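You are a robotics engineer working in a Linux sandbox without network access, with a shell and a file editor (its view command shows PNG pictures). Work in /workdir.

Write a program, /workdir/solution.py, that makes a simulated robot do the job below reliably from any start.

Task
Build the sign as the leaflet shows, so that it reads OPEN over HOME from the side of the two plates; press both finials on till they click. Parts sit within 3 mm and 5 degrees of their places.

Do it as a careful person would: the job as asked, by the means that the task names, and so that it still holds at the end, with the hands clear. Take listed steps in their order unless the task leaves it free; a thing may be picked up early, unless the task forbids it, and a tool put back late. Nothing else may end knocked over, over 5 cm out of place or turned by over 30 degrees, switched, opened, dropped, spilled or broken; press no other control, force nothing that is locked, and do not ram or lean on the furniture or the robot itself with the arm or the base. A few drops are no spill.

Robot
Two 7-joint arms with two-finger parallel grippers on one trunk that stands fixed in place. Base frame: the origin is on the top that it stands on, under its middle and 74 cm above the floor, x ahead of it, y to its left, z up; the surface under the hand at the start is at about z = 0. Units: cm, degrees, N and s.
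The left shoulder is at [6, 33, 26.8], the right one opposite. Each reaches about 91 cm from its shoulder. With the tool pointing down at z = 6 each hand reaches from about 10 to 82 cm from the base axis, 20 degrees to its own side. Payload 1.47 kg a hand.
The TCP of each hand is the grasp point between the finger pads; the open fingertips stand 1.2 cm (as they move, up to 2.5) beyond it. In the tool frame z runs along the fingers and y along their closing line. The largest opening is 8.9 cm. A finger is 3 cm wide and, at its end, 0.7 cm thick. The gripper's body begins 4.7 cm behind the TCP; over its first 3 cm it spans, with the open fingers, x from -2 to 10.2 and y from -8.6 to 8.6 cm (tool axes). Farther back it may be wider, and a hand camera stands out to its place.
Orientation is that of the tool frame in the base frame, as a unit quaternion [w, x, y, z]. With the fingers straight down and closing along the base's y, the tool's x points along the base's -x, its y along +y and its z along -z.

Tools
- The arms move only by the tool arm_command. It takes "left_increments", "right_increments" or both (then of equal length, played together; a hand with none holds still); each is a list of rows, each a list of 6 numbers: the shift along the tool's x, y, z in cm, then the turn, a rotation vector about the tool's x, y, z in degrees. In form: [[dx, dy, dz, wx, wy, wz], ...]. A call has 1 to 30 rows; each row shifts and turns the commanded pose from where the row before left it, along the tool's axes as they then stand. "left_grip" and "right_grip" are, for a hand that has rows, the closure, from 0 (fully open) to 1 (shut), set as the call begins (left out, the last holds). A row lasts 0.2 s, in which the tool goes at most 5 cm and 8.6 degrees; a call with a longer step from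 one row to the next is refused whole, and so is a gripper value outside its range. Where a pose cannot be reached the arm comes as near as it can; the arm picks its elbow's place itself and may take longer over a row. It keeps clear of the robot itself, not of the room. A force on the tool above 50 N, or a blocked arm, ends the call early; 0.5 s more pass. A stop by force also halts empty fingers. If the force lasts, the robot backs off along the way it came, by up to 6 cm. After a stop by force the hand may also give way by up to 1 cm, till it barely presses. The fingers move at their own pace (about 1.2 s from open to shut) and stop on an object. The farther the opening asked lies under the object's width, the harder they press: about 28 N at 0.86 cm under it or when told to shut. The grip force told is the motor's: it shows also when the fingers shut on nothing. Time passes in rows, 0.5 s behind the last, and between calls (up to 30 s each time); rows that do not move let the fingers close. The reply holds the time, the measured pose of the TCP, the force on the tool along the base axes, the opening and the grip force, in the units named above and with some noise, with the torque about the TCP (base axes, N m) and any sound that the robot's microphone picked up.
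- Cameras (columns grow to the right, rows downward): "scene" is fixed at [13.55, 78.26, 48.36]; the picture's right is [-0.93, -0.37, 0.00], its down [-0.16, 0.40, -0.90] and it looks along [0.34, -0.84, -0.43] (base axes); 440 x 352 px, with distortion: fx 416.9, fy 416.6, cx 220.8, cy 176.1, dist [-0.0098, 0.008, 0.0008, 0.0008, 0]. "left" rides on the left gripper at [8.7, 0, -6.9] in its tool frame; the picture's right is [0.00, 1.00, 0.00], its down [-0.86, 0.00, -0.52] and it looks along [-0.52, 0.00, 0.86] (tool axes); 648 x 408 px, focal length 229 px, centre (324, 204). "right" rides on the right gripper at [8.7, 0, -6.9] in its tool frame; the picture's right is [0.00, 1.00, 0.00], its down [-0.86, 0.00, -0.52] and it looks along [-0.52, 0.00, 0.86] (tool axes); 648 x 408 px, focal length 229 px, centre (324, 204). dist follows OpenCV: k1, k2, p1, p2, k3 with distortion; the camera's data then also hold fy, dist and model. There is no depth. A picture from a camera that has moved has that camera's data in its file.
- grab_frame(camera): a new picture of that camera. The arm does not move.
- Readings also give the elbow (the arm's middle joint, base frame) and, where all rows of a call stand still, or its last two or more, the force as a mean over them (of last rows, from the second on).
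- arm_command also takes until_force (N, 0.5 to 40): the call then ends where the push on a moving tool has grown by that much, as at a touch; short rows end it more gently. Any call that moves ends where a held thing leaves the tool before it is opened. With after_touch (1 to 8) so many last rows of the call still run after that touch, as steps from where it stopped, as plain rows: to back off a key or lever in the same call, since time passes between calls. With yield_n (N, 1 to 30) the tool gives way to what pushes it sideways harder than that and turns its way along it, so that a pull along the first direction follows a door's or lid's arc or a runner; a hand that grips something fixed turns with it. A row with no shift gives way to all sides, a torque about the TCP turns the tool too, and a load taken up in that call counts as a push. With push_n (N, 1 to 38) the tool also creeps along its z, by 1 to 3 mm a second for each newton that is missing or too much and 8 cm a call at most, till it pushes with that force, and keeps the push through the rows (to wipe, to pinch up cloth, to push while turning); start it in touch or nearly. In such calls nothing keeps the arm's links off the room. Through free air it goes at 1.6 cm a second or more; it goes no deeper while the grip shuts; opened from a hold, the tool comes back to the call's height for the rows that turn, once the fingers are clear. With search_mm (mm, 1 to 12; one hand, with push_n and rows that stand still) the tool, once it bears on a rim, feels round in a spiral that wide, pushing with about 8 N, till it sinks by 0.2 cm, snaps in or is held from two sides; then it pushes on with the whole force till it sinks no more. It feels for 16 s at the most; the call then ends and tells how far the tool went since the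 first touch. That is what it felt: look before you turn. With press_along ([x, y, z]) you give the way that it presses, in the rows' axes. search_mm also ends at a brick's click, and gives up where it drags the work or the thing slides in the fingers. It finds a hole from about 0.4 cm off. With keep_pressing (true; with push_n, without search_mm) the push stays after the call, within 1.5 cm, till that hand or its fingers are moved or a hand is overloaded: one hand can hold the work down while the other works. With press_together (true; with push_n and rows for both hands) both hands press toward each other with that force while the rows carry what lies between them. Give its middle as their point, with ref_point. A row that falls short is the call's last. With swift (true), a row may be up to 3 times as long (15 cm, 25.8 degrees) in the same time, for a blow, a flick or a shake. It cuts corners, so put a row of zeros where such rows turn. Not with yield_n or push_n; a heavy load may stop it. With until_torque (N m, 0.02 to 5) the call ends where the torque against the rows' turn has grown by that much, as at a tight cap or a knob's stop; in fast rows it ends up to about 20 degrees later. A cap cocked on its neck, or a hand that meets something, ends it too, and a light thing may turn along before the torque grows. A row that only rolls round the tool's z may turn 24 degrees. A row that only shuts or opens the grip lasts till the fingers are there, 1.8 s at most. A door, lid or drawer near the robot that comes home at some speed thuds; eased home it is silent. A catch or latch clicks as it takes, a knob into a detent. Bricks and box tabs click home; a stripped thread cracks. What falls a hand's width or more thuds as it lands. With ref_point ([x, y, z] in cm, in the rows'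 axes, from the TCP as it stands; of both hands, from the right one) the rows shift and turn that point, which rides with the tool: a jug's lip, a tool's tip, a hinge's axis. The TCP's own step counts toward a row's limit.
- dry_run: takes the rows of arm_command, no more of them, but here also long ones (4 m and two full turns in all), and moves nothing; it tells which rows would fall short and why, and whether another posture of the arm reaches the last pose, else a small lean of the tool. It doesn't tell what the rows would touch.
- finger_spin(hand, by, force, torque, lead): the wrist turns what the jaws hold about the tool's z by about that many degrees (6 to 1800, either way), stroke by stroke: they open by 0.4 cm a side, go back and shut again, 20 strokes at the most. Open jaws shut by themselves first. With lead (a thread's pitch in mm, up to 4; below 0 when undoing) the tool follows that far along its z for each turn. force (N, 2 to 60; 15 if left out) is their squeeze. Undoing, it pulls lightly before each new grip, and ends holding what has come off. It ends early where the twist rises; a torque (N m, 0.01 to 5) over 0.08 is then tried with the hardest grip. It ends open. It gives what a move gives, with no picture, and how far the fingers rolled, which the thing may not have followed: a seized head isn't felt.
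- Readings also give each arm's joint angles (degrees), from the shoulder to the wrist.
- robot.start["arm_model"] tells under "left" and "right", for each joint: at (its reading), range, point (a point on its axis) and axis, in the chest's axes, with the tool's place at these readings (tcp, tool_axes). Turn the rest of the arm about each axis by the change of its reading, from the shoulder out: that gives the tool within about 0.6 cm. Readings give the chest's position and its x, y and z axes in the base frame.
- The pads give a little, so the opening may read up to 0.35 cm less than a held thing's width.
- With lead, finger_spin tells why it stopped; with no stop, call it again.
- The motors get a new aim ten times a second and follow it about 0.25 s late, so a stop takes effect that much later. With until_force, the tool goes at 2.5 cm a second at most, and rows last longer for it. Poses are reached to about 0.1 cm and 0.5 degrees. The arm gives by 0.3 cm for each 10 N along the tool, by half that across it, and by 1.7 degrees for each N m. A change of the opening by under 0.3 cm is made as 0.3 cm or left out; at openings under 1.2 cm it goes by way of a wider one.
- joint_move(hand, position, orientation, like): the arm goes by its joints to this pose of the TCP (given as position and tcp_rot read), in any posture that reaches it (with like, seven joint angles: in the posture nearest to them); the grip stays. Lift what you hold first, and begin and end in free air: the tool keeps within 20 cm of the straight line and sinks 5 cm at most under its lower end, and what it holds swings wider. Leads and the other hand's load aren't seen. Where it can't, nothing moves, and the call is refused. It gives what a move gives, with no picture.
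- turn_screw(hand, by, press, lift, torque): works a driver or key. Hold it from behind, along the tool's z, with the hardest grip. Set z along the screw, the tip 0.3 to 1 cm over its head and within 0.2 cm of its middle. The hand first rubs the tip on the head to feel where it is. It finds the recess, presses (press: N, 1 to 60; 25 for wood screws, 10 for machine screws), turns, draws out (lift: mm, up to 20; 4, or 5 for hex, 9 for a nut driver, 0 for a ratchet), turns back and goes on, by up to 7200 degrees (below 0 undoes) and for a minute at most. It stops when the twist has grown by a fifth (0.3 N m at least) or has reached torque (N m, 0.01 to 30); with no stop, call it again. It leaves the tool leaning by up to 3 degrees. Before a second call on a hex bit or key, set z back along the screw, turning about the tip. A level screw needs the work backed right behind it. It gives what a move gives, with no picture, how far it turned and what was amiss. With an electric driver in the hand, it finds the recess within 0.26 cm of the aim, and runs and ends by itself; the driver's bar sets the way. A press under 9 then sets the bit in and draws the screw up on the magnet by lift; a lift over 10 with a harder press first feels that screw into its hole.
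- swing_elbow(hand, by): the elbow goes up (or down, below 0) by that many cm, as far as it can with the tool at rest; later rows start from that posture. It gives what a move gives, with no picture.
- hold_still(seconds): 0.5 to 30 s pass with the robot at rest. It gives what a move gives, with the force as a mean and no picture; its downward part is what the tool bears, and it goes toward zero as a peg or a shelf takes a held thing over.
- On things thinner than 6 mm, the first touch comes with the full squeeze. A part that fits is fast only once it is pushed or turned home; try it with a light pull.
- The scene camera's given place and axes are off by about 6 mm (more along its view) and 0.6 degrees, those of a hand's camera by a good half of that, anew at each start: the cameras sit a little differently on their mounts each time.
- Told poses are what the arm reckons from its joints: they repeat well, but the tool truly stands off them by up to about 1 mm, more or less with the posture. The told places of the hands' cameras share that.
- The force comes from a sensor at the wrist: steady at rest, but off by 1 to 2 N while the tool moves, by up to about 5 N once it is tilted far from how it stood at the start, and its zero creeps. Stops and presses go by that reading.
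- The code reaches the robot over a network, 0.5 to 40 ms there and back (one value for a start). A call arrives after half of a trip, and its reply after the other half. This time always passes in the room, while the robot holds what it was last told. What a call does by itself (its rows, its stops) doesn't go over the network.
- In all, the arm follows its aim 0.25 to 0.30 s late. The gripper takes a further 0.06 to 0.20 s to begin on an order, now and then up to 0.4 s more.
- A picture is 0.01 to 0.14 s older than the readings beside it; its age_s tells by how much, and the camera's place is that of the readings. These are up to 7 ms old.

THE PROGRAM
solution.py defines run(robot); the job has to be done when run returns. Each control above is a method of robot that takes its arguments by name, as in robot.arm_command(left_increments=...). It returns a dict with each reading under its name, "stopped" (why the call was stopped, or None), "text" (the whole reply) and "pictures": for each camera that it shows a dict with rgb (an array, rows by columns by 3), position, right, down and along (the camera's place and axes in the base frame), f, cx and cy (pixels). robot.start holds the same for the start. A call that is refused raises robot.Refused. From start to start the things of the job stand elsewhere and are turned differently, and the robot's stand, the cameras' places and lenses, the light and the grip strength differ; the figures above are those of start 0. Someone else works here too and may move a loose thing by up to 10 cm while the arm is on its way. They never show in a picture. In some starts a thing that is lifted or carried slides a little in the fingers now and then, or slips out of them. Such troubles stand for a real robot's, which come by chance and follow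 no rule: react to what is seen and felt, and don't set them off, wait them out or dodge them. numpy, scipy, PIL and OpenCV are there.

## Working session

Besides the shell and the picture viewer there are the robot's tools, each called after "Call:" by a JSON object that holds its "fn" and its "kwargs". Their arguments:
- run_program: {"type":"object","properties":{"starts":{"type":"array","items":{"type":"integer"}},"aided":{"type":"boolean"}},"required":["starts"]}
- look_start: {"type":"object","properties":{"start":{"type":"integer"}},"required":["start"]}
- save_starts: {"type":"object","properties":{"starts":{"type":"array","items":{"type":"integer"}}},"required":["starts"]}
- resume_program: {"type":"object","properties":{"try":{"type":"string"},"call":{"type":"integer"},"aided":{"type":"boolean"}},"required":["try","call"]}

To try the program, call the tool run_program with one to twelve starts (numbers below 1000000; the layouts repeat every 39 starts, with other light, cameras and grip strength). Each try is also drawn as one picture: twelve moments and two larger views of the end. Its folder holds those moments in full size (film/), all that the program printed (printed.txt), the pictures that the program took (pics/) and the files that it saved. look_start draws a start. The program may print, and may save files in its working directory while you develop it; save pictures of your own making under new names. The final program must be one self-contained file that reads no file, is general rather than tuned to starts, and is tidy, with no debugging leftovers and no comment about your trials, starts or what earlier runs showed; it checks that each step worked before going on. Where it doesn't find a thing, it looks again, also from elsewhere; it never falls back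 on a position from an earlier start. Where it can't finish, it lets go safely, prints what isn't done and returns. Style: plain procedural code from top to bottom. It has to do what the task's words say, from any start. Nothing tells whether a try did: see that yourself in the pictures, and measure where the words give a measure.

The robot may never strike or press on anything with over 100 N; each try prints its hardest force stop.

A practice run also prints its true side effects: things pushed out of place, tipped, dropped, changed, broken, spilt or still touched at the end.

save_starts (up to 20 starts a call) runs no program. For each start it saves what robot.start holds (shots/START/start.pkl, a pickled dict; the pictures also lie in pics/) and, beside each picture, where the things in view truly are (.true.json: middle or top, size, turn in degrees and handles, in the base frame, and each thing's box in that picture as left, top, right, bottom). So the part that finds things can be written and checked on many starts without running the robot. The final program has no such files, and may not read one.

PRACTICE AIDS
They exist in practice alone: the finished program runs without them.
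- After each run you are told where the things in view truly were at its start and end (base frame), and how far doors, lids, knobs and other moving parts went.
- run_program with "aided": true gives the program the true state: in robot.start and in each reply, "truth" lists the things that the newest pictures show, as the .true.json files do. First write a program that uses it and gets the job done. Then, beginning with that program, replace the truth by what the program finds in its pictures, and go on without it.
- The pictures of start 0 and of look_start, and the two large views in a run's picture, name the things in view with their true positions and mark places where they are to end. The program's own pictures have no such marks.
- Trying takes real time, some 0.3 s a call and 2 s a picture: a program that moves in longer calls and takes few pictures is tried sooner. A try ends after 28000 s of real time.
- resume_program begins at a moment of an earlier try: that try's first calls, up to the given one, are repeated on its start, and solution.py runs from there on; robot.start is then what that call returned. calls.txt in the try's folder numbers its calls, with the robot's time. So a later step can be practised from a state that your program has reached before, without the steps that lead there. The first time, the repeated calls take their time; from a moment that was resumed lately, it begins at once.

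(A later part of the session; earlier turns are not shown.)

Call:
{"fn": "run_program", "kwargs": {"starts": [60,62,65,70,72,73,74,75,76,77], "aided": true}}

```text
start 60: the program ran to its end; ended at 1483 s after 681 calls; force stops 0; side effects: none; picture: runs/032_start60/film.png
truly, at the start (base frame, cm): sign plinth middle [39.0, -43.0, 1.5], turned -90.0 degrees; letter rail middle [16.3, -58.3, 1.1], turned 94.0 degrees; block letter middle [50.4, -19.2, 3.4], turned 12.0 degrees; block letter middle [38.6, -21.7, 3.4], turned 4.0 degrees; block letter middle [11.4, -3.0, 3.4], turned -78.0 degrees; block letter middle [26.3, -16.7, 3.4], turned -145.0 degrees; block letter middle [12.0, -19.7, 3.4], turned 62.0 degrees; block letter middle [18.8, -9.3, 3.4], turned -57.0 degrees; block letter middle [60.8, -14.7, 3.4], turned -127.0 degrees; block letter middle [43.6, -12.6, 3.4], turned 164.0 degrees; sign post middle [40.6, -70.5, 0.9], turned 94.0 degrees; sign post middle [49.0, -73.2, 0.9], turned 91.0 degrees; day plate middle [27.3, -52.7, 1.8], turned -117.0 degrees; time plate middle [22.4, -70.4, 1.8], turned -74.0 degrees; ball finial middle [27.9, -69.0, 1.3], turned 27.0 degrees; ball finial middle [48.8, -44.9, 1.3], turned 55.0 degrees
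truly, at the end (base frame, cm): sign plinth middle [39.0, -43.0, 1.5], turned -90.0 degrees; letter rail middle [40.6, -43.0, 11.9], turned -90.0 degrees; block letter middle [40.6, -33.7, 4.8], turned -90.0 degrees; block letter middle [40.6, -39.9, 4.8], turned -90.0 degrees; block letter middle [40.6, -46.1, 4.8], turned -90.0 degrees; block letter middle [40.6, -52.3, 4.8], turned -90.0 degrees; block letter middle [40.7, -33.7, 14.8], turned -90.0 degrees; block letter middle [40.7, -39.8, 14.8], turned -90.0 degrees; block letter middle [40.7, -46.0, 14.8], turned -90.0 degrees; block letter middle [40.6, -52.3, 14.8], turned -90.0 degrees; sign post middle [40.6, -28.0, 7.9], turned -90.0 degrees; sign post middle [40.6, -58.0, 7.9], turned 0.0 degrees; day plate middle [37.1, -38.6, 3.8], turned -97.0 degrees; time plate middle [22.4, -70.4, 1.8], turned -74.0 degrees; ball finial middle [40.6, -58.0, 14.8], turned 165.0 degrees; ball finial middle [40.6, -28.0, 14.8], turned -75.0 degrees
44, in follow
    leg = next((leg for leg in legs[:3] if joint_move(hand, leg)), None)
  File "solution.py", line 1144, in <genexpr>
    leg = next((leg for leg in legs[:3] if joint_move(hand, leg)), None)
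                                           ~~~~~~~~~~^^^^^^^^^^^
  File "solution.py", line 1123, in joint_move
    call("joint_move", hand=hand, position=pose[:3, 3].tolist(), orientation=[w, x, y, z], like=q.tolist())
    ~~~~^^^^^^^^^^^^^^^^^^^^^^^^^^^^^^^^^^^^^^^^^^^^^^^^^^^^^^^^^^^^^^^^^^^^^^^^^^^^^^^^^^^^^^^^^^^^^^^^^^^
  File "solution.py", line 995, in call
    state["reading"] = getattr(state["robot"], control)(**arguments)
                       ~~~~~~~~~~~~~~~~~~~~~~~~~~~~~~~~^^^^^^^^^^^^^
  File "solution.py", line 2162, in g
    if state["reading"]["clock"] > CAP: raise TimeoutError("cap")
                                        ^^^^^^^^^^^^^^^^^^^^^^^^^
TimeoutError: cap

start 62: the program ran to its end; ended at 1160 s after 654 calls; force stops 0; side effects: none; picture: runs/032_start62/film.png
truly, at the start (base frame, cm): sign plinth middle [35.8, 2.5, 1.5], turned -89.0 degrees; letter rail middle [25.3, 5.9, 1.1], turned -88.0 degrees; block letter middle [45.8, 16.4, 3.4], turned -74.0 degrees; block letter middle [41.0, 27.9, 3.4], turned -115.0 degrees; block letter middle [18.6, 12.9, 3.4], turned 26.0 degrees; block letter middle [1.1, 24.1, 3.4], turned -162.0 degrees; block letter middle [49.3, 25.4, 3.4], turned -63.0 degrees; block letter middle [42.2, 38.5, 3.4], turned -113.0 degrees; block letter middle [9.6, 0.3, 3.4], turned 154.0 degrees; block letter middle [31.7, 36.2, 3.4], turned -40.0 degrees; sign post middle [24.7, -23.9, 0.9], turned 63.0 degrees; sign post middle [45.3, -24.5, 0.9], turned 87.0 degrees; day plate middle [17.3, -26.8, 1.8], turned -97.0 degrees; time plate middle [15.2, -11.0, 1.8], turned -28.0 degrees; ball finial middle [37.0, -22.6, 1.3], turned 72.0 degrees; ball finial middle [53.1, -28.9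, 1.3], turned 179.0 degrees
truly, at the end (base frame, cm): sign plinth middle [35.8, 2.5, 1.5], turned -89.0 degrees; letter rail middle [37.5, 2.5, 11.9], turned -89.0 degrees; block letter middle [37.2, 11.9, 4.8], turned -89.0 degrees; block letter middle [37.7, -6.8, 14.8], turned -89.0 degrees; block letter middle [37.5, -0.5, 4.8], turned -89.0 degrees; block letter middle [37.5, -6.8, 4.8], turned -89.0 degrees; block letter middle [37.4, 5.7, 4.8], turned -89.0 degrees; block letter middle [37.5, -0.6, 14.8], turned 91.0 degrees; block letter middle [37.4, 5.6, 14.8], turned 91.0 degrees; block letter middle [37.3, 11.8, 14.8], turned 91.0 degrees; sign post middle [37.7, -12.5, 7.9], turned 91.0 degrees; sign post middle [37.2, 17.6, 7.9], turned 1.0 degrees; day plate middle [32.1, 6.9, 3.2], turned -89.0 degrees; time plate middle [32.3, -4.5, 3.2], turned -89.0 degrees; ball finial middle [37.7, -12.5, 14.8], turned -73.0 degrees; ball finial middle [37.2, 17.6, 14.8], turned -149.0 degrees
The sign is built.

start 65: the program ran to its end; ended at 1324 s after 465 calls; force stops 0; side effects: none; picture: runs/032_start65/film.png
truly, at the start (base frame, cm): sign plinth middle [38.5, -3.8, 1.5], turned -90.0 degrees; letter rail middle [26.5, -2.7, 1.1], turned -90.0 degrees; block letter middle [38.5, 18.9, 3.4], turned -64.0 degrees; block letter middle [21.2, 41.3, 3.4], turned -40.0 degrees; block letter middle [52.0, 15.8, 3.4], turned -85.0 degrees; block letter middle [35.3, 35.5, 3.4], turned 180.0 degrees; block letter middle [61.6, 24.1, 3.4], turned 163.0 degrees; block letter middle [30.8, 20.0, 3.4], turned -25.0 degrees; block letter middle [18.3, -2.9, 3.4], turned 95.0 degrees; block letter middle [42.8, 28.3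, 3.4], turned -29.0 degrees; sign post middle [38.7, -31.7, 0.9], turned 109.0 degrees; sign post middle [47.6, -28.2, 0.9], turned 93.0 degrees; day plate middle [16.0, -21.6, 1.8], turned 119.0 degrees; time plate middle [26.4, -34.1, 1.8], turned -148.0 degrees; ball finial middle [29.4, -27.2, 1.3], turned 165.0 degrees; ball finial middle [53.9, -37.3, 1.3], turned 157.0 degrees
truly, at the end (base frame, cm): sign plinth middle [38.5, -3.8, 1.5], turned -90.0 degrees; letter rail middle [24.9, -3.4, 1.7], turned -89.0 degrees; block letter middle [40.2, 5.6, 4.8], turned -90.0 degrees; block letter middle [21.2, 41.3, 3.4], turned -40.0 degrees; block letter middle [40.1, -6.9, 4.8], turned 89.0 degrees; block letter middle [35.3, 35.5, 3.4], turned 180.0 degrees; block letter middle [40.1, -0.7, 4.8], turned -90.0 degrees; block letter middle [50.1, 22.2, 3.4], turned -120.0 degrees; block letter middle [40.1, -13.1, 4.8], turned -90.0 degrees; block letter middle [42.8, 28.3, 3.4], turned -29.0 degrees; sign post middle [40.0, -18.8, 7.9], turned 90.0 degrees; sign post middle [40.1, 11.2, 7.9], turned 0.0 degrees; day plate middle [46.1, -30.0, 1.8], turned 60.0 degrees; time plate middle [32.1, 24.2, 1.8], turned -120.0 degrees; ball finial middle [47.8, 36.1, 1.3], turned -108.0 degrees; ball finial middle [53.9, -37.3, 1.3], turned 157.0 degrees
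Not done: rail, finial, finial, O, P, E, N, day, time

start 70: the program ran to its end; ended at 1071 s after 568 calls; force stops 0; side effects: none; picture: runs/032_start70/film.png
truly, at the start (base frame, cm): sign plinth middle [37.3, -2.6, 1.5], turned -88.0 degrees; letter rail middle [26.2, -4.0, 1.1], turned -89.0 degrees; block letter middle [38.0, 20.8, 3.4], turned -87.0 degrees; block letter middle [54.5, 41.3, 3.4], turned -170.0 degrees; block letter middle [17.1, 24.1, 3.4], turned -143.0 degrees; block letter middle [18.4, 6.6, 3.4], turned -171.0 degrees; block letter middle [44.9, 20.0, 3.4], turned 162.0 degrees; block letter middle [49.7, 27.3, 3.4], turned 112.0 degrees; block letter middle [16.4, -3.3, 3.4], turned -104.0 degrees; block letter middle [10.8, 7.5, 3.4], turned -51.0 degrees; sign post middle [40.4, -31.8, 0.9], turned 105.0 degrees; sign post middle [46.0, -33.5, 0.9], turned 90.0 degrees; day plate middle [20.6, -40.9, 1.8], turned 78.0 degrees; time plate middle [51.1, -27.3, 1.8], turned -98.0 degrees; ball finial middle [21.1, -25.6, 1.3], turned 70.0 degrees; ball finial middle [48.6, 0.3, 1.3], turned 35.0 degrees
truly, at the end (base frame, cm): sign plinth middle [37.3, -2.6, 1.5], turned -88.0 degrees; letter rail middle [39.0, -2.6, 11.9], turned 92.0 degrees; block letter middle [38.6, 6.8, 4.8], turned 92.0 degrees; block letter middle [38.7, 6.7, 14.8], turned -88.0 degrees; block letter middle [39.0, -5.6, 4.8], turned 92.0 degrees; block letter middle [39.2, -11.9, 4.8], turned -88.0 degrees; block letter middle [38.8, 0.6, 4.8], turned 92.0 degrees; block letter middle [38.9, 0.5, 14.8], turned -88.0 degrees; block letter middle [39.1, -5.7, 14.8], turned -88.0 degrees; block letter middle [39.3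, -11.9, 14.8], turned -88.0 degrees; sign post middle [38.4, 12.5, 7.9], turned 2.0 degrees; sign post middle [39.4, -17.5, 7.9], turned 92.0 degrees; day plate middle [33.5, 1.8, 3.2], turned -88.0 degrees; time plate middle [33.9, -9.7, 3.2], turned -88.0 degrees; ball finial middle [39.4, -17.5, 14.8], turned -13.0 degrees; ball finial middle [38.4, 12.5, 14.8], turned 32.0 degrees
The sign is built.

start 72: the program ran to its end; ended at 1289 s after 560 calls; force stops 0; side effects: none; picture: runs/032_start72/film.png
truly, at the start (base frame, cm): sign plinth middle [39.0, -3.0, 1.5], turned -90.0 degrees; letter rail middle [28.8, -13.1, 1.1], turned -91.0 degrees; block letter middle [50.8, 3.5, 3.4], turned -54.0 degrees; block letter middle [18.6, 3.8, 3.4], turned 2.0 degrees; block letter middle [27.5, 37.3, 3.4], turned -19.0 degrees; block letter middle [29.4, 29.8, 3.4], turned 173.0 degrees; block letter middle [27.9, 19.6, 3.4], turned 112.0 degrees; block letter middle [40.9, 30.1, 3.4], turned 63.0 degrees; block letter middle [33.8, 35.2, 3.4], turned -29.0 degrees; block letter middle [62.9, 23.5, 3.4], turned 96.0 degrees; sign post middle [38.6, -31.0, 0.9], turned 117.0 degrees; sign post middle [49.8, -30.1, 0.9], turned 114.0 degrees; day plate middle [10.6, -13.6, 1.8], turned -78.0 degrees; time plate middle [20.0, -9.1, 1.8], turned 11.0 degrees; ball finial middle [52.2, -12.8, 1.3], turned 122.0 degrees; ball finial middle [52.1, -20.0, 1.3], turned 5.0 degrees
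truly, at the end (base frame, cm): sign plinth middle [39.0, -3.0, 1.5], turned -90.0 degrees; letter rail middle [40.7, -3.0, 11.9], turned -90.0 degrees; block letter middle [40.6, 6.4, 4.8], turned 90.0 degrees; block letter middle [40.6, -12.3, 14.8], turned 90.0 degrees; block letter middle [40.6, -6.1, 4.8], turned -90.0 degrees; block letter middle [40.6, -12.3, 4.8], turned -90.0 degrees; block letter middle [40.6, 0.1, 4.8], turned -90.0 degrees; block letter middle [40.4, -2.7, 15.1], turned -90.0 degrees; block letter middle [33.8, 35.2, 3.4], turned -29.0 degrees; block letter middle [62.9, 23.5, 3.4], turned 96.0 degrees; sign post middle [40.6, -18.0, 7.9], turned 90.0 degrees; sign post middle [40.6, 12.0, 7.9], turned 0.0 degrees; day plate middle [10.6, -13.6, 1.8], turned -78.0 degrees; time plate middle [20.0, -9.1, 1.8], turned 11.0 degrees; ball finial middle [40.6, -18.0, 14.8], turned 150.0 degrees; ball finial middle [40.6, 12.0, 14.8], turned 15.0 degrees
Not done: P, E, N, day, time

start 73: the program ran to its end; ended at 46 s after 28 calls; force stops 0; side effects: none; picture: runs/032_start73/film.png
truly, at the start (base frame, cm): sign plinth middle [40.4, -3.9, 1.5], turned -85.0 degrees; letter rail middle [26.6, -3.1, 1.1], turned -85.0 degrees; block letter middle [47.8, 31.0, 3.4], turned 152.0 degrees; block letter middle [52.7, 25.2, 3.4], turned -123.0 degrees; block letter middle [30.8, 29.1, 3.4], turned -94.0 degrees; block letter middle [36.7, 19.7, 3.4], turned 29.0 degrees; block letter middle [31.3, 35.7, 3.4], turned 4.0 degrees; block letter middle [26.9, 17.7, 3.4], turned -156.0 degrees; block letter middle [20.1, 34.8, 3.4], turned 85.0 degrees; block letter middle [63.1, 27.2, 3.4], turned 147.0 degrees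; sign post middle [42.2, -31.9, 0.9], turned 94.0 degrees; sign post middle [46.7, -31.4, 0.9], turned 91.0 degrees; day plate middle [59.4, -32.9, 1.8], turned 93.0 degrees; time plate middle [17.0, -26.0, 1.8], turned -29.0 degrees; ball finial middle [21.7, -35.7, 1.3], turned -107.0 degrees; ball finial middle [51.5, -34.0, 1.3], turned -120.0 degrees
truly, at the end (base frame, cm): sign plinth middle [40.4, -3.9, 1.5], turned -85.0 degrees; letter rail middle [26.6, -3.1, 1.1], turned -85.0 degrees; block letter middle [47.8, 31.0, 3.4], turned 152.0 degrees; block letter middle [52.7, 25.2, 3.4], turned -123.0 degrees; block letter middle [30.8, 29.1, 3.4], turned -94.0 degrees; block letter middle [36.7, 19.7, 3.4], turned 29.0 degrees; block letter middle [31.3, 35.7, 3.4], turned 4.0 degrees; block letter middle [26.9, 17.7, 3.4], turned -156.0 degrees; block letter middle [20.1, 34.8, 3.4], turned 85.0 degrees; block letter middle [63.1, 27.2, 3.4], turned 147.0 degrees; sign post middle [42.2, -31.9, 0.9], turned 94.0 degrees; sign post middle [46.7, -31.4, 0.9], turned 91.0 degrees; day plate middle [59.4, -32.9, 1.8], turned 93.0 degrees; time plate middle [17.0, -26.0, 1.8], turned -29.0 degrees; ball finial middle [21.7, -35.7, 1.3], turned -107.0 degrees; ball finial middle [51.5, -34.0, 1.3], turned -120.0 degrees

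  File "solution.py", line 1598, in survey
    calibrate(views)
    ~~~~~~~~~^^^^^^^
  File "solution.py", line 2178, in g
    r = f(*a, **k)
  File "solution.py", line 648, in calibrate
    leaflet, share = find_leaflet(views, plinth["pose"])
                     ~~~~~~~~~~~~^^^^^^^^^^^^^^^^^^^^^^^
  File "solution.py", line 664, in find_leaflet
    pose = refine("leaflet", max(tried, key=lambda entry: entry[0])[1], views, ON_TABLE, reaches=(8, 6, 4, 3, 2))
  File "solution.py", line 444, in refine
    return fit_together([(kind, pose, cover)], views, spread, frame, reaches) @ pose
           ~~~~~~~~~~~~^^^^^^^^^^^^^^^^^^^^^^^^^^^^^^^^^^^^^^^^^^^^^^^^^^^^^^
  File "solution.py", line 435, in fit_together
    points, distance, rate, weight = (np.concatenate(column) for column in zip(*found))
    ^^^^^^^^^^^^^^^^^^^^^^^^^^^^^^
ValueError: not enough values to unpack (expected 4, got 0)

start 74: the program ran to its end; ended at 937 s after 487 calls; force stops 0; side effects: none; picture: runs/032_start74/film.png
truly, at the start (base frame, cm): sign plinth middle [38.4, -8.1, 1.5], turned -90.0 degrees; letter rail middle [12.5, -8.7, 1.1], turned 84.0 degrees; block letter middle [45.9, 26.8, 3.4], turned -69.0 degrees; block letter middle [18.8, 26.4, 3.4], turned -150.0 degrees; block letter middle [25.5, 7.1, 3.4], turned 43.0 degrees; block letter middle [51.7, -9.5, 3.4], turned -26.0 degrees; block letter middle [52.8, 3.1, 3.4], turned 101.0 degrees; block letter middle [19.7, 18.7, 3.4], turned -86.0 degrees; block letter middle [48.5, 15.1, 3.4], turned 16.0 degrees; block letter middle [38.4, 22.2, 3.4], turned 104.0 degrees; sign post middle [35.4, -34.4, 0.9], turned 94.0 degrees; sign post middle [40.5, -38.7, 0.9], turned 83.0 degrees; day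 plate middle [24.3, -21.8, 1.8], turned -179.0 degrees; time plate middle [52.2, -28.0, 1.8], turned 100.0 degrees; ball finial middle [50.2, -19.7, 1.3], turned 54.0 degrees; ball finial middle [61.4, -35.5, 1.3], turned 174.0 degrees
truly, at the end (base frame, cm): sign plinth middle [38.4, -8.1, 1.5], turned -90.0 degrees; letter rail middle [40.0, -8.1, 11.9], turned -90.0 degrees; block letter middle [39.9, 1.2, 4.8], turned 90.0 degrees; block letter middle [40.0, 1.2, 14.8], turned 90.0 degrees; block letter middle [40.0, -11.1, 4.8], turned 90.0 degrees; block letter middle [40.0, -11.2, 14.8], turned -90.0 degrees; block letter middle [40.0, -5.0, 4.8], turned -90.0 degrees; block letter middle [40.0, -5.0, 14.8], turned -89.0 degrees; block letter middle [40.0, -17.3, 4.8], turned -90.0 degrees; block letter middle [40.0, -17.4, 14.8], turned -90.0 degrees; sign post middle [40.0, 6.9, 7.9], turned 0.0 degrees; sign post middle [40.0, -23.1, 7.9], turned -180.0 degrees; day plate middle [34.8, -3.6, 3.2], turned -90.0 degrees; time plate middle [34.8, -15.1, 3.2], turned -90.0 degrees; ball finial middle [40.0, 6.9, 14.8], turned -179.0 degrees; ball finial middle [40.0, -23.1, 14.8], turned -30.0 degrees
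The sign is built.

start 75: the program ran to its end; ended at 910 s after 474 calls; force stops 0; side effects: none; picture: runs/032_start75/film.png
truly, at the start (base frame, cm): sign plinth middle [40.1, -7.0, 1.5], turned -96.0 degrees; letter rail middle [22.6, -5.1, 1.1], turned 99.0 degrees; block letter middle [41.5, 18.6, 3.4], turned 61.0 degrees; block letter middle [49.8, 23.5, 3.4], turned 3.0 degrees; block letter middle [23.0, 35.6, 3.4], turned 156.0 degrees; block letter middle [52.1, 2.1, 3.4], turned 70.0 degrees; block letter middle [20.4, 25.4, 3.4], turned -16.0 degrees; block letter middle [28.2, 15.7, 3.4], turned 105.0 degrees; block letter middle [30.8, 22.4, 3.4], turned -41.0 degrees; block letter middle [41.9, 32.8, 3.4], turned 167.0 degrees; sign post middle [38.3, -39.3, 0.9], turned 114.0 degrees; sign post middle [45.1, -37.7, 0.9], turned 95.0 degrees; day plate middle [19.3, -30.9, 1.8], turned 134.0 degrees; time plate middle [51.3, -26.1, 1.8], turned 97.0 degrees; ball finial middle [57.3, -37.1, 1.3], turned -34.0 degrees; ball finial middle [29.2, -32.0, 1.3], turned -110.0 degrees
truly, at the end (base frame, cm): sign plinth middle [40.1, -7.0, 1.5], turned -96.0 degrees; letter rail middle [41.7, -7.2, 11.9], turned -96.0 degrees; block letter middle [42.7, 2.0, 4.8], turned 84.0 degrees; block letter middle [42.0, -4.1, 4.8], turned 84.0 degrees; block letter middle [41.3, -10.3, 4.8], turned -96.0 degrees; block letter middle [41.4, -10.4, 14.8], turned -96.0 degrees; block letter middle [42.7, 2.1, 14.8], turned -97.0 degrees; block letter middle [42.1, -4.2, 14.8], turned -96.0 degrees; block letter middle [40.6, -16.4, 4.8], turned -96.0 degrees; block letter middle [40.7, -16.5, 14.8], turned -97.0 degrees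; sign post middle [40.1, -22.1, 7.9], turned 84.0 degrees; sign post middle [43.3, 7.7, 7.9], turned -6.0 degrees; day plate middle [36.9, -2.2, 3.2], turned -96.0 degrees; time plate middle [35.7, -13.6, 3.2], turned 84.0 degrees; ball finial middle [43.3, 7.7, 14.8], turned 141.0 degrees; ball finial middle [40.1, -22.1, 14.8], turned -52.0 degrees
The sign is built.

start 76: the program ran to its end; ended at 575 s after 205 calls; force stops 0; side effects: none; picture: runs/032_start76/film.png
truly, at the start (base frame, cm): sign plinth middle [38.2, -1.3, 1.5], turned -88.0 degrees; letter rail middle [26.1, 4.2, 1.1], turned -96.0 degrees; block letter middle [59.6, 27.4, 3.4], turned -133.0 degrees; block letter middle [31.0, 24.9, 3.4], turned 79.0 degrees; block letter middle [16.6, 12.2, 3.4], turned 166.0 degrees; block letter middle [58.9, 38.7, 3.4], turned 139.0 degrees; block letter middle [18.8, 29.3, 3.4], turned -91.0 degrees; block letter middle [46.7, 34.8, 3.4], turned 79.0 degrees; block letter middle [51.8, 10.3, 3.4], turned 88.0 degrees; block letter middle [43.7, 23.3, 3.4], turned -165.0 degrees; sign post middle [40.1, -34.0, 0.9], turned 94.0 degrees; sign post middle [49.3, -28.1, 0.9], turned 84.0 degrees; day plate middle [16.4, -17.6, 1.8], turned 109.0 degrees; time plate middle [22.8, -26.7, 1.8], turned 72.0 degrees; ball finial middle [29.4, -30.9, 1.3], turned -4.0 degrees; ball finial middle [34.8, -24.5, 1.3], turned -122.0 degrees
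truly, at the end (base frame, cm): sign plinth middle [38.2, -1.3, 1.5], turned -88.0 degrees; letter rail middle [26.1, 4.2, 1.1], turned -96.0 degrees; block letter middle [39.2, 14.2, 5.2], turned 97.0 degrees; block letter middle [31.0, 24.9, 3.4], turned 79.0 degrees; block letter middle [16.6, 12.2, 3.4], turned 166.0 degrees; block letter middle [58.9, 38.7, 3.4], turned 139.0 degrees; block letter middle [46.7, 34.8, 3.4], turned 79.0 degrees; block letter middle [51.8, 10.3, 3.4], turned 88.0 degrees; block letter middle [43.7, 23.3, 3.4], turned -165.0 degrees; sign post middle [40.1, -34.0, 0.9], turned 94.0 degrees; sign post middle [49.3, -28.1, 0.9], turned 84.0 degrees; day plate middle [16.4, -17.6, 1.8], turned 109.0 degrees; time plate middle [22.8, -26.7, 1.8], turned 72.0 degrees; ball finial middle [29.4, -30.9, 1.3], turned -4.0 degrees; ball finial middle [34.8, -24.5, 1.3], turned -122.0 degrees; lattice sleeve middle [35.5, -55.0, 7.5], turned -90.0 degrees
Not done: H, O, M, E, post, post, rail, finial, finial, O, P, E, N, day, time

start 77: the program ran to its end; ended at 1474 s after 610 calls; force stops 0; side effects: none; picture: runs/032_start77/film.png
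truly, at the start (base frame, cm): sign plinth middle [36.8, -0.5, 1.5], turned -90.0 degrees; letter rail middle [26.5, -3.0, 1.1], turned -90.0 degrees; block letter middle [56.0, 26.1, 3.4], turned 147.0 degrees; block letter middle [20.2, 8.1, 3.4], turned 65.0 degrees; block letter middle [50.7, 11.5, 3.4], turned -151.0 degrees; block letter middle [40.5, 37.6, 3.4], turned 64.0 degrees; block letter middle [48.6, -5.2, 3.4], turned 15.0 degrees; block letter middle [46.7, 30.2, 3.4], turned 104.0 degrees; block letter middle [19.4, -0.5, 3.4], turned 100.0 degrees; block letter middle [38.9, 24.0, 3.4], turned -142.0 degrees; sign post middle [40.8, -28.8, 0.9], turned 101.0 degrees; sign post middle [46.0, -33.5, 0.9], turned 90.0 degrees; day plate middle [14.5, -14.5, 1.8], turned 137.0 degrees; time plate middle [32.9, -31.2, 1.8], turned 66.0 degrees; ball finial middle [51.4, -32.0, 1.3], turned -169.0 degrees; ball finial middle [66.2, -29.5, 1.3], turned -108.0 degrees
truly, at the end (base frame, cm): sign plinth middle [36.8, -0.5, 1.5], turned -90.0 degrees; letter rail middle [38.5, -0.6, 11.9], turned 90.0 degrees; block letter middle [38.4, 8.8, 4.8], turned -89.0 degrees; block letter middle [38.4, 2.6, 4.8], turned -90.0 degrees; block letter middle [38.5, -3.6, 4.8], turned 90.0 degrees; block letter middle [38.5, -3.7, 14.8], turned -90.0 degrees; block letter middle [38.4, 8.7, 14.8], turned -90.0 degrees; block letter middle [38.5, 2.5, 14.8], turned -90.0 degrees; block letter middle [38.5, -9.7, 4.8], turned -90.0 degrees; block letter middle [38.5, -9.8, 14.8], turned -90.0 degrees; sign post middle [38.4, 14.5, 7.9], turned 0.0 degrees; sign post middle [38.5, -15.5, 7.9], turned 90.0 degrees; day plate middle [34.9, 3.8, 3.8], turned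 96.0 degrees; time plate middle [32.9, -31.2, 1.8], turned 66.0 degrees; ball finial middle [38.4, 14.5, 14.8], turned -165.0 degrees; ball finial middle [38.5, -15.5, 14.8], turned -104.0 degrees
44, in follow
    leg = next((leg for leg in legs[:3] if joint_move(hand, leg)), None)
  File "solution.py", line 1144, in <genexpr>
    leg = next((leg for leg in legs[:3] if joint_move(hand, leg)), None)
                                           ~~~~~~~~~~^^^^^^^^^^^
  File "solution.py", line 1123, in joint_move
    call("joint_move", hand=hand, position=pose[:3, 3].tolist(), orientation=[w, x, y, z], like=q.tolist())
    ~~~~^^^^^^^^^^^^^^^^^^^^^^^^^^^^^^^^^^^^^^^^^^^^^^^^^^^^^^^^^^^^^^^^^^^^^^^^^^^^^^^^^^^^^^^^^^^^^^^^^^^
  File "solution.py", line 995, in call
    state["reading"] = getattr(state["robot"], control)(**arguments)
                       ~~~~~~~~~~~~~~~~~~~~~~~~~~~~~~~~^^^^^^^^^^^^^
  File "solution.py", line 2162, in g
    if state["reading"]["clock"] > CAP: raise TimeoutError("cap")
                                        ^^^^^^^^^^^^^^^^^^^^^^^^^
TimeoutError: cap
```

```bash
cd /workdir; ls; cat ev.sh; cat lg.sh; cat mk.sh; wc -l src/*.py; ls runs 2>/dev/null | tail -20
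```

```text
__pycache__
dev
ev.sh
lg.sh
mk.sh
mkx.sh
pics
runs
shots
solution.py
src
src_bak3
src_bak4
src_bak5
src_bak6
start0
view
#!/bin/bash
# unusual events of runs
for d in "$@"; do echo "--- $d $(tail -1 runs/$d/printed.txt | cut -c1-60)"; ./lg.sh $d ${W:-170} | grep -E "LOST|SLID|vanished|still_there False|REFUSED|FAILED|sits False|search_mm|MISSING|NONE|shut_in|move_over|clear_round|thud|feel_[a-z_]* (False|None)|press|find_sign|passed its limit|blocked|LOGERR|give_up" | grep -v -E "${X:-zzzz}" | sed "s/arm_command . {'push_n': 8, 'search_mm': 3, } stop: */SEARCH /; s/ gap [0-9.]* *$//; s/{'stopped.*//" | uniq -f2; done
#!/bin/bash
sed "s/ c[0-9]* / /; s/truth.* d\[/d[/; s/the force on the tool changed by as much as was asked[^[]*/touch /; s/'press_along': [^]]*\]//; s/  */ /g; s/\[\] {}//; s/row [0-9]* ([a-z]* hand)://" /workdir/runs/$1/log.txt | grep -v "until_force': 6} stop: None" | cut -c1-${2:-200}
#!/bin/bash
# usage: mk.sh [last step] [run dir, first step [end]] ; extra overrides in dev/extra.py
cd /workdir; cat src/*.py > solution.py; [ -s dev/extra.py ] && cat dev/extra.py >> solution.py; cat dev/hooks.py >> solution.py
echo "LAST = ${1:-99}" >> solution.py
if [ -n "$2" ]; then
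 if [ -n "$4" ]; then c=$(grep " END" runs/$2/log.txt | cut -d' ' -f1); f=end; else c=$(grep "=== STEP $3 " runs/$2/log.txt | head -1 | cut -d' ' -f1); f=$(printf step%02d $3); fi
 python3 -c "print('FIRST, RESUME_CALL, RESUME =',$3,',',$c,',',repr(open('runs/$2/snap/$f.pkl','rb').read()))" >> solution.py; echo "resume call $c"
fi
python3 -m py_compile solution.py
    75 src/a_head.py
   164 src/b_models.py
   206 src/c_vision.py
   302 src/d_find.py
   239 src/e_arm.py
   252 src/f_move.py
   252 src/g_plan.py
   264 src/h_look.py
   388 src/i_job.py
  2142 total
030_start63
030_start65
030_start66
030_start67
030_start68
030_start69
030_start70
030_start71
030_start72
031_start71
032_start60
032_start62
032_start65
032_start70
032_start72
032_start73
032_start74
032_start75
032_start76
032_start77
```

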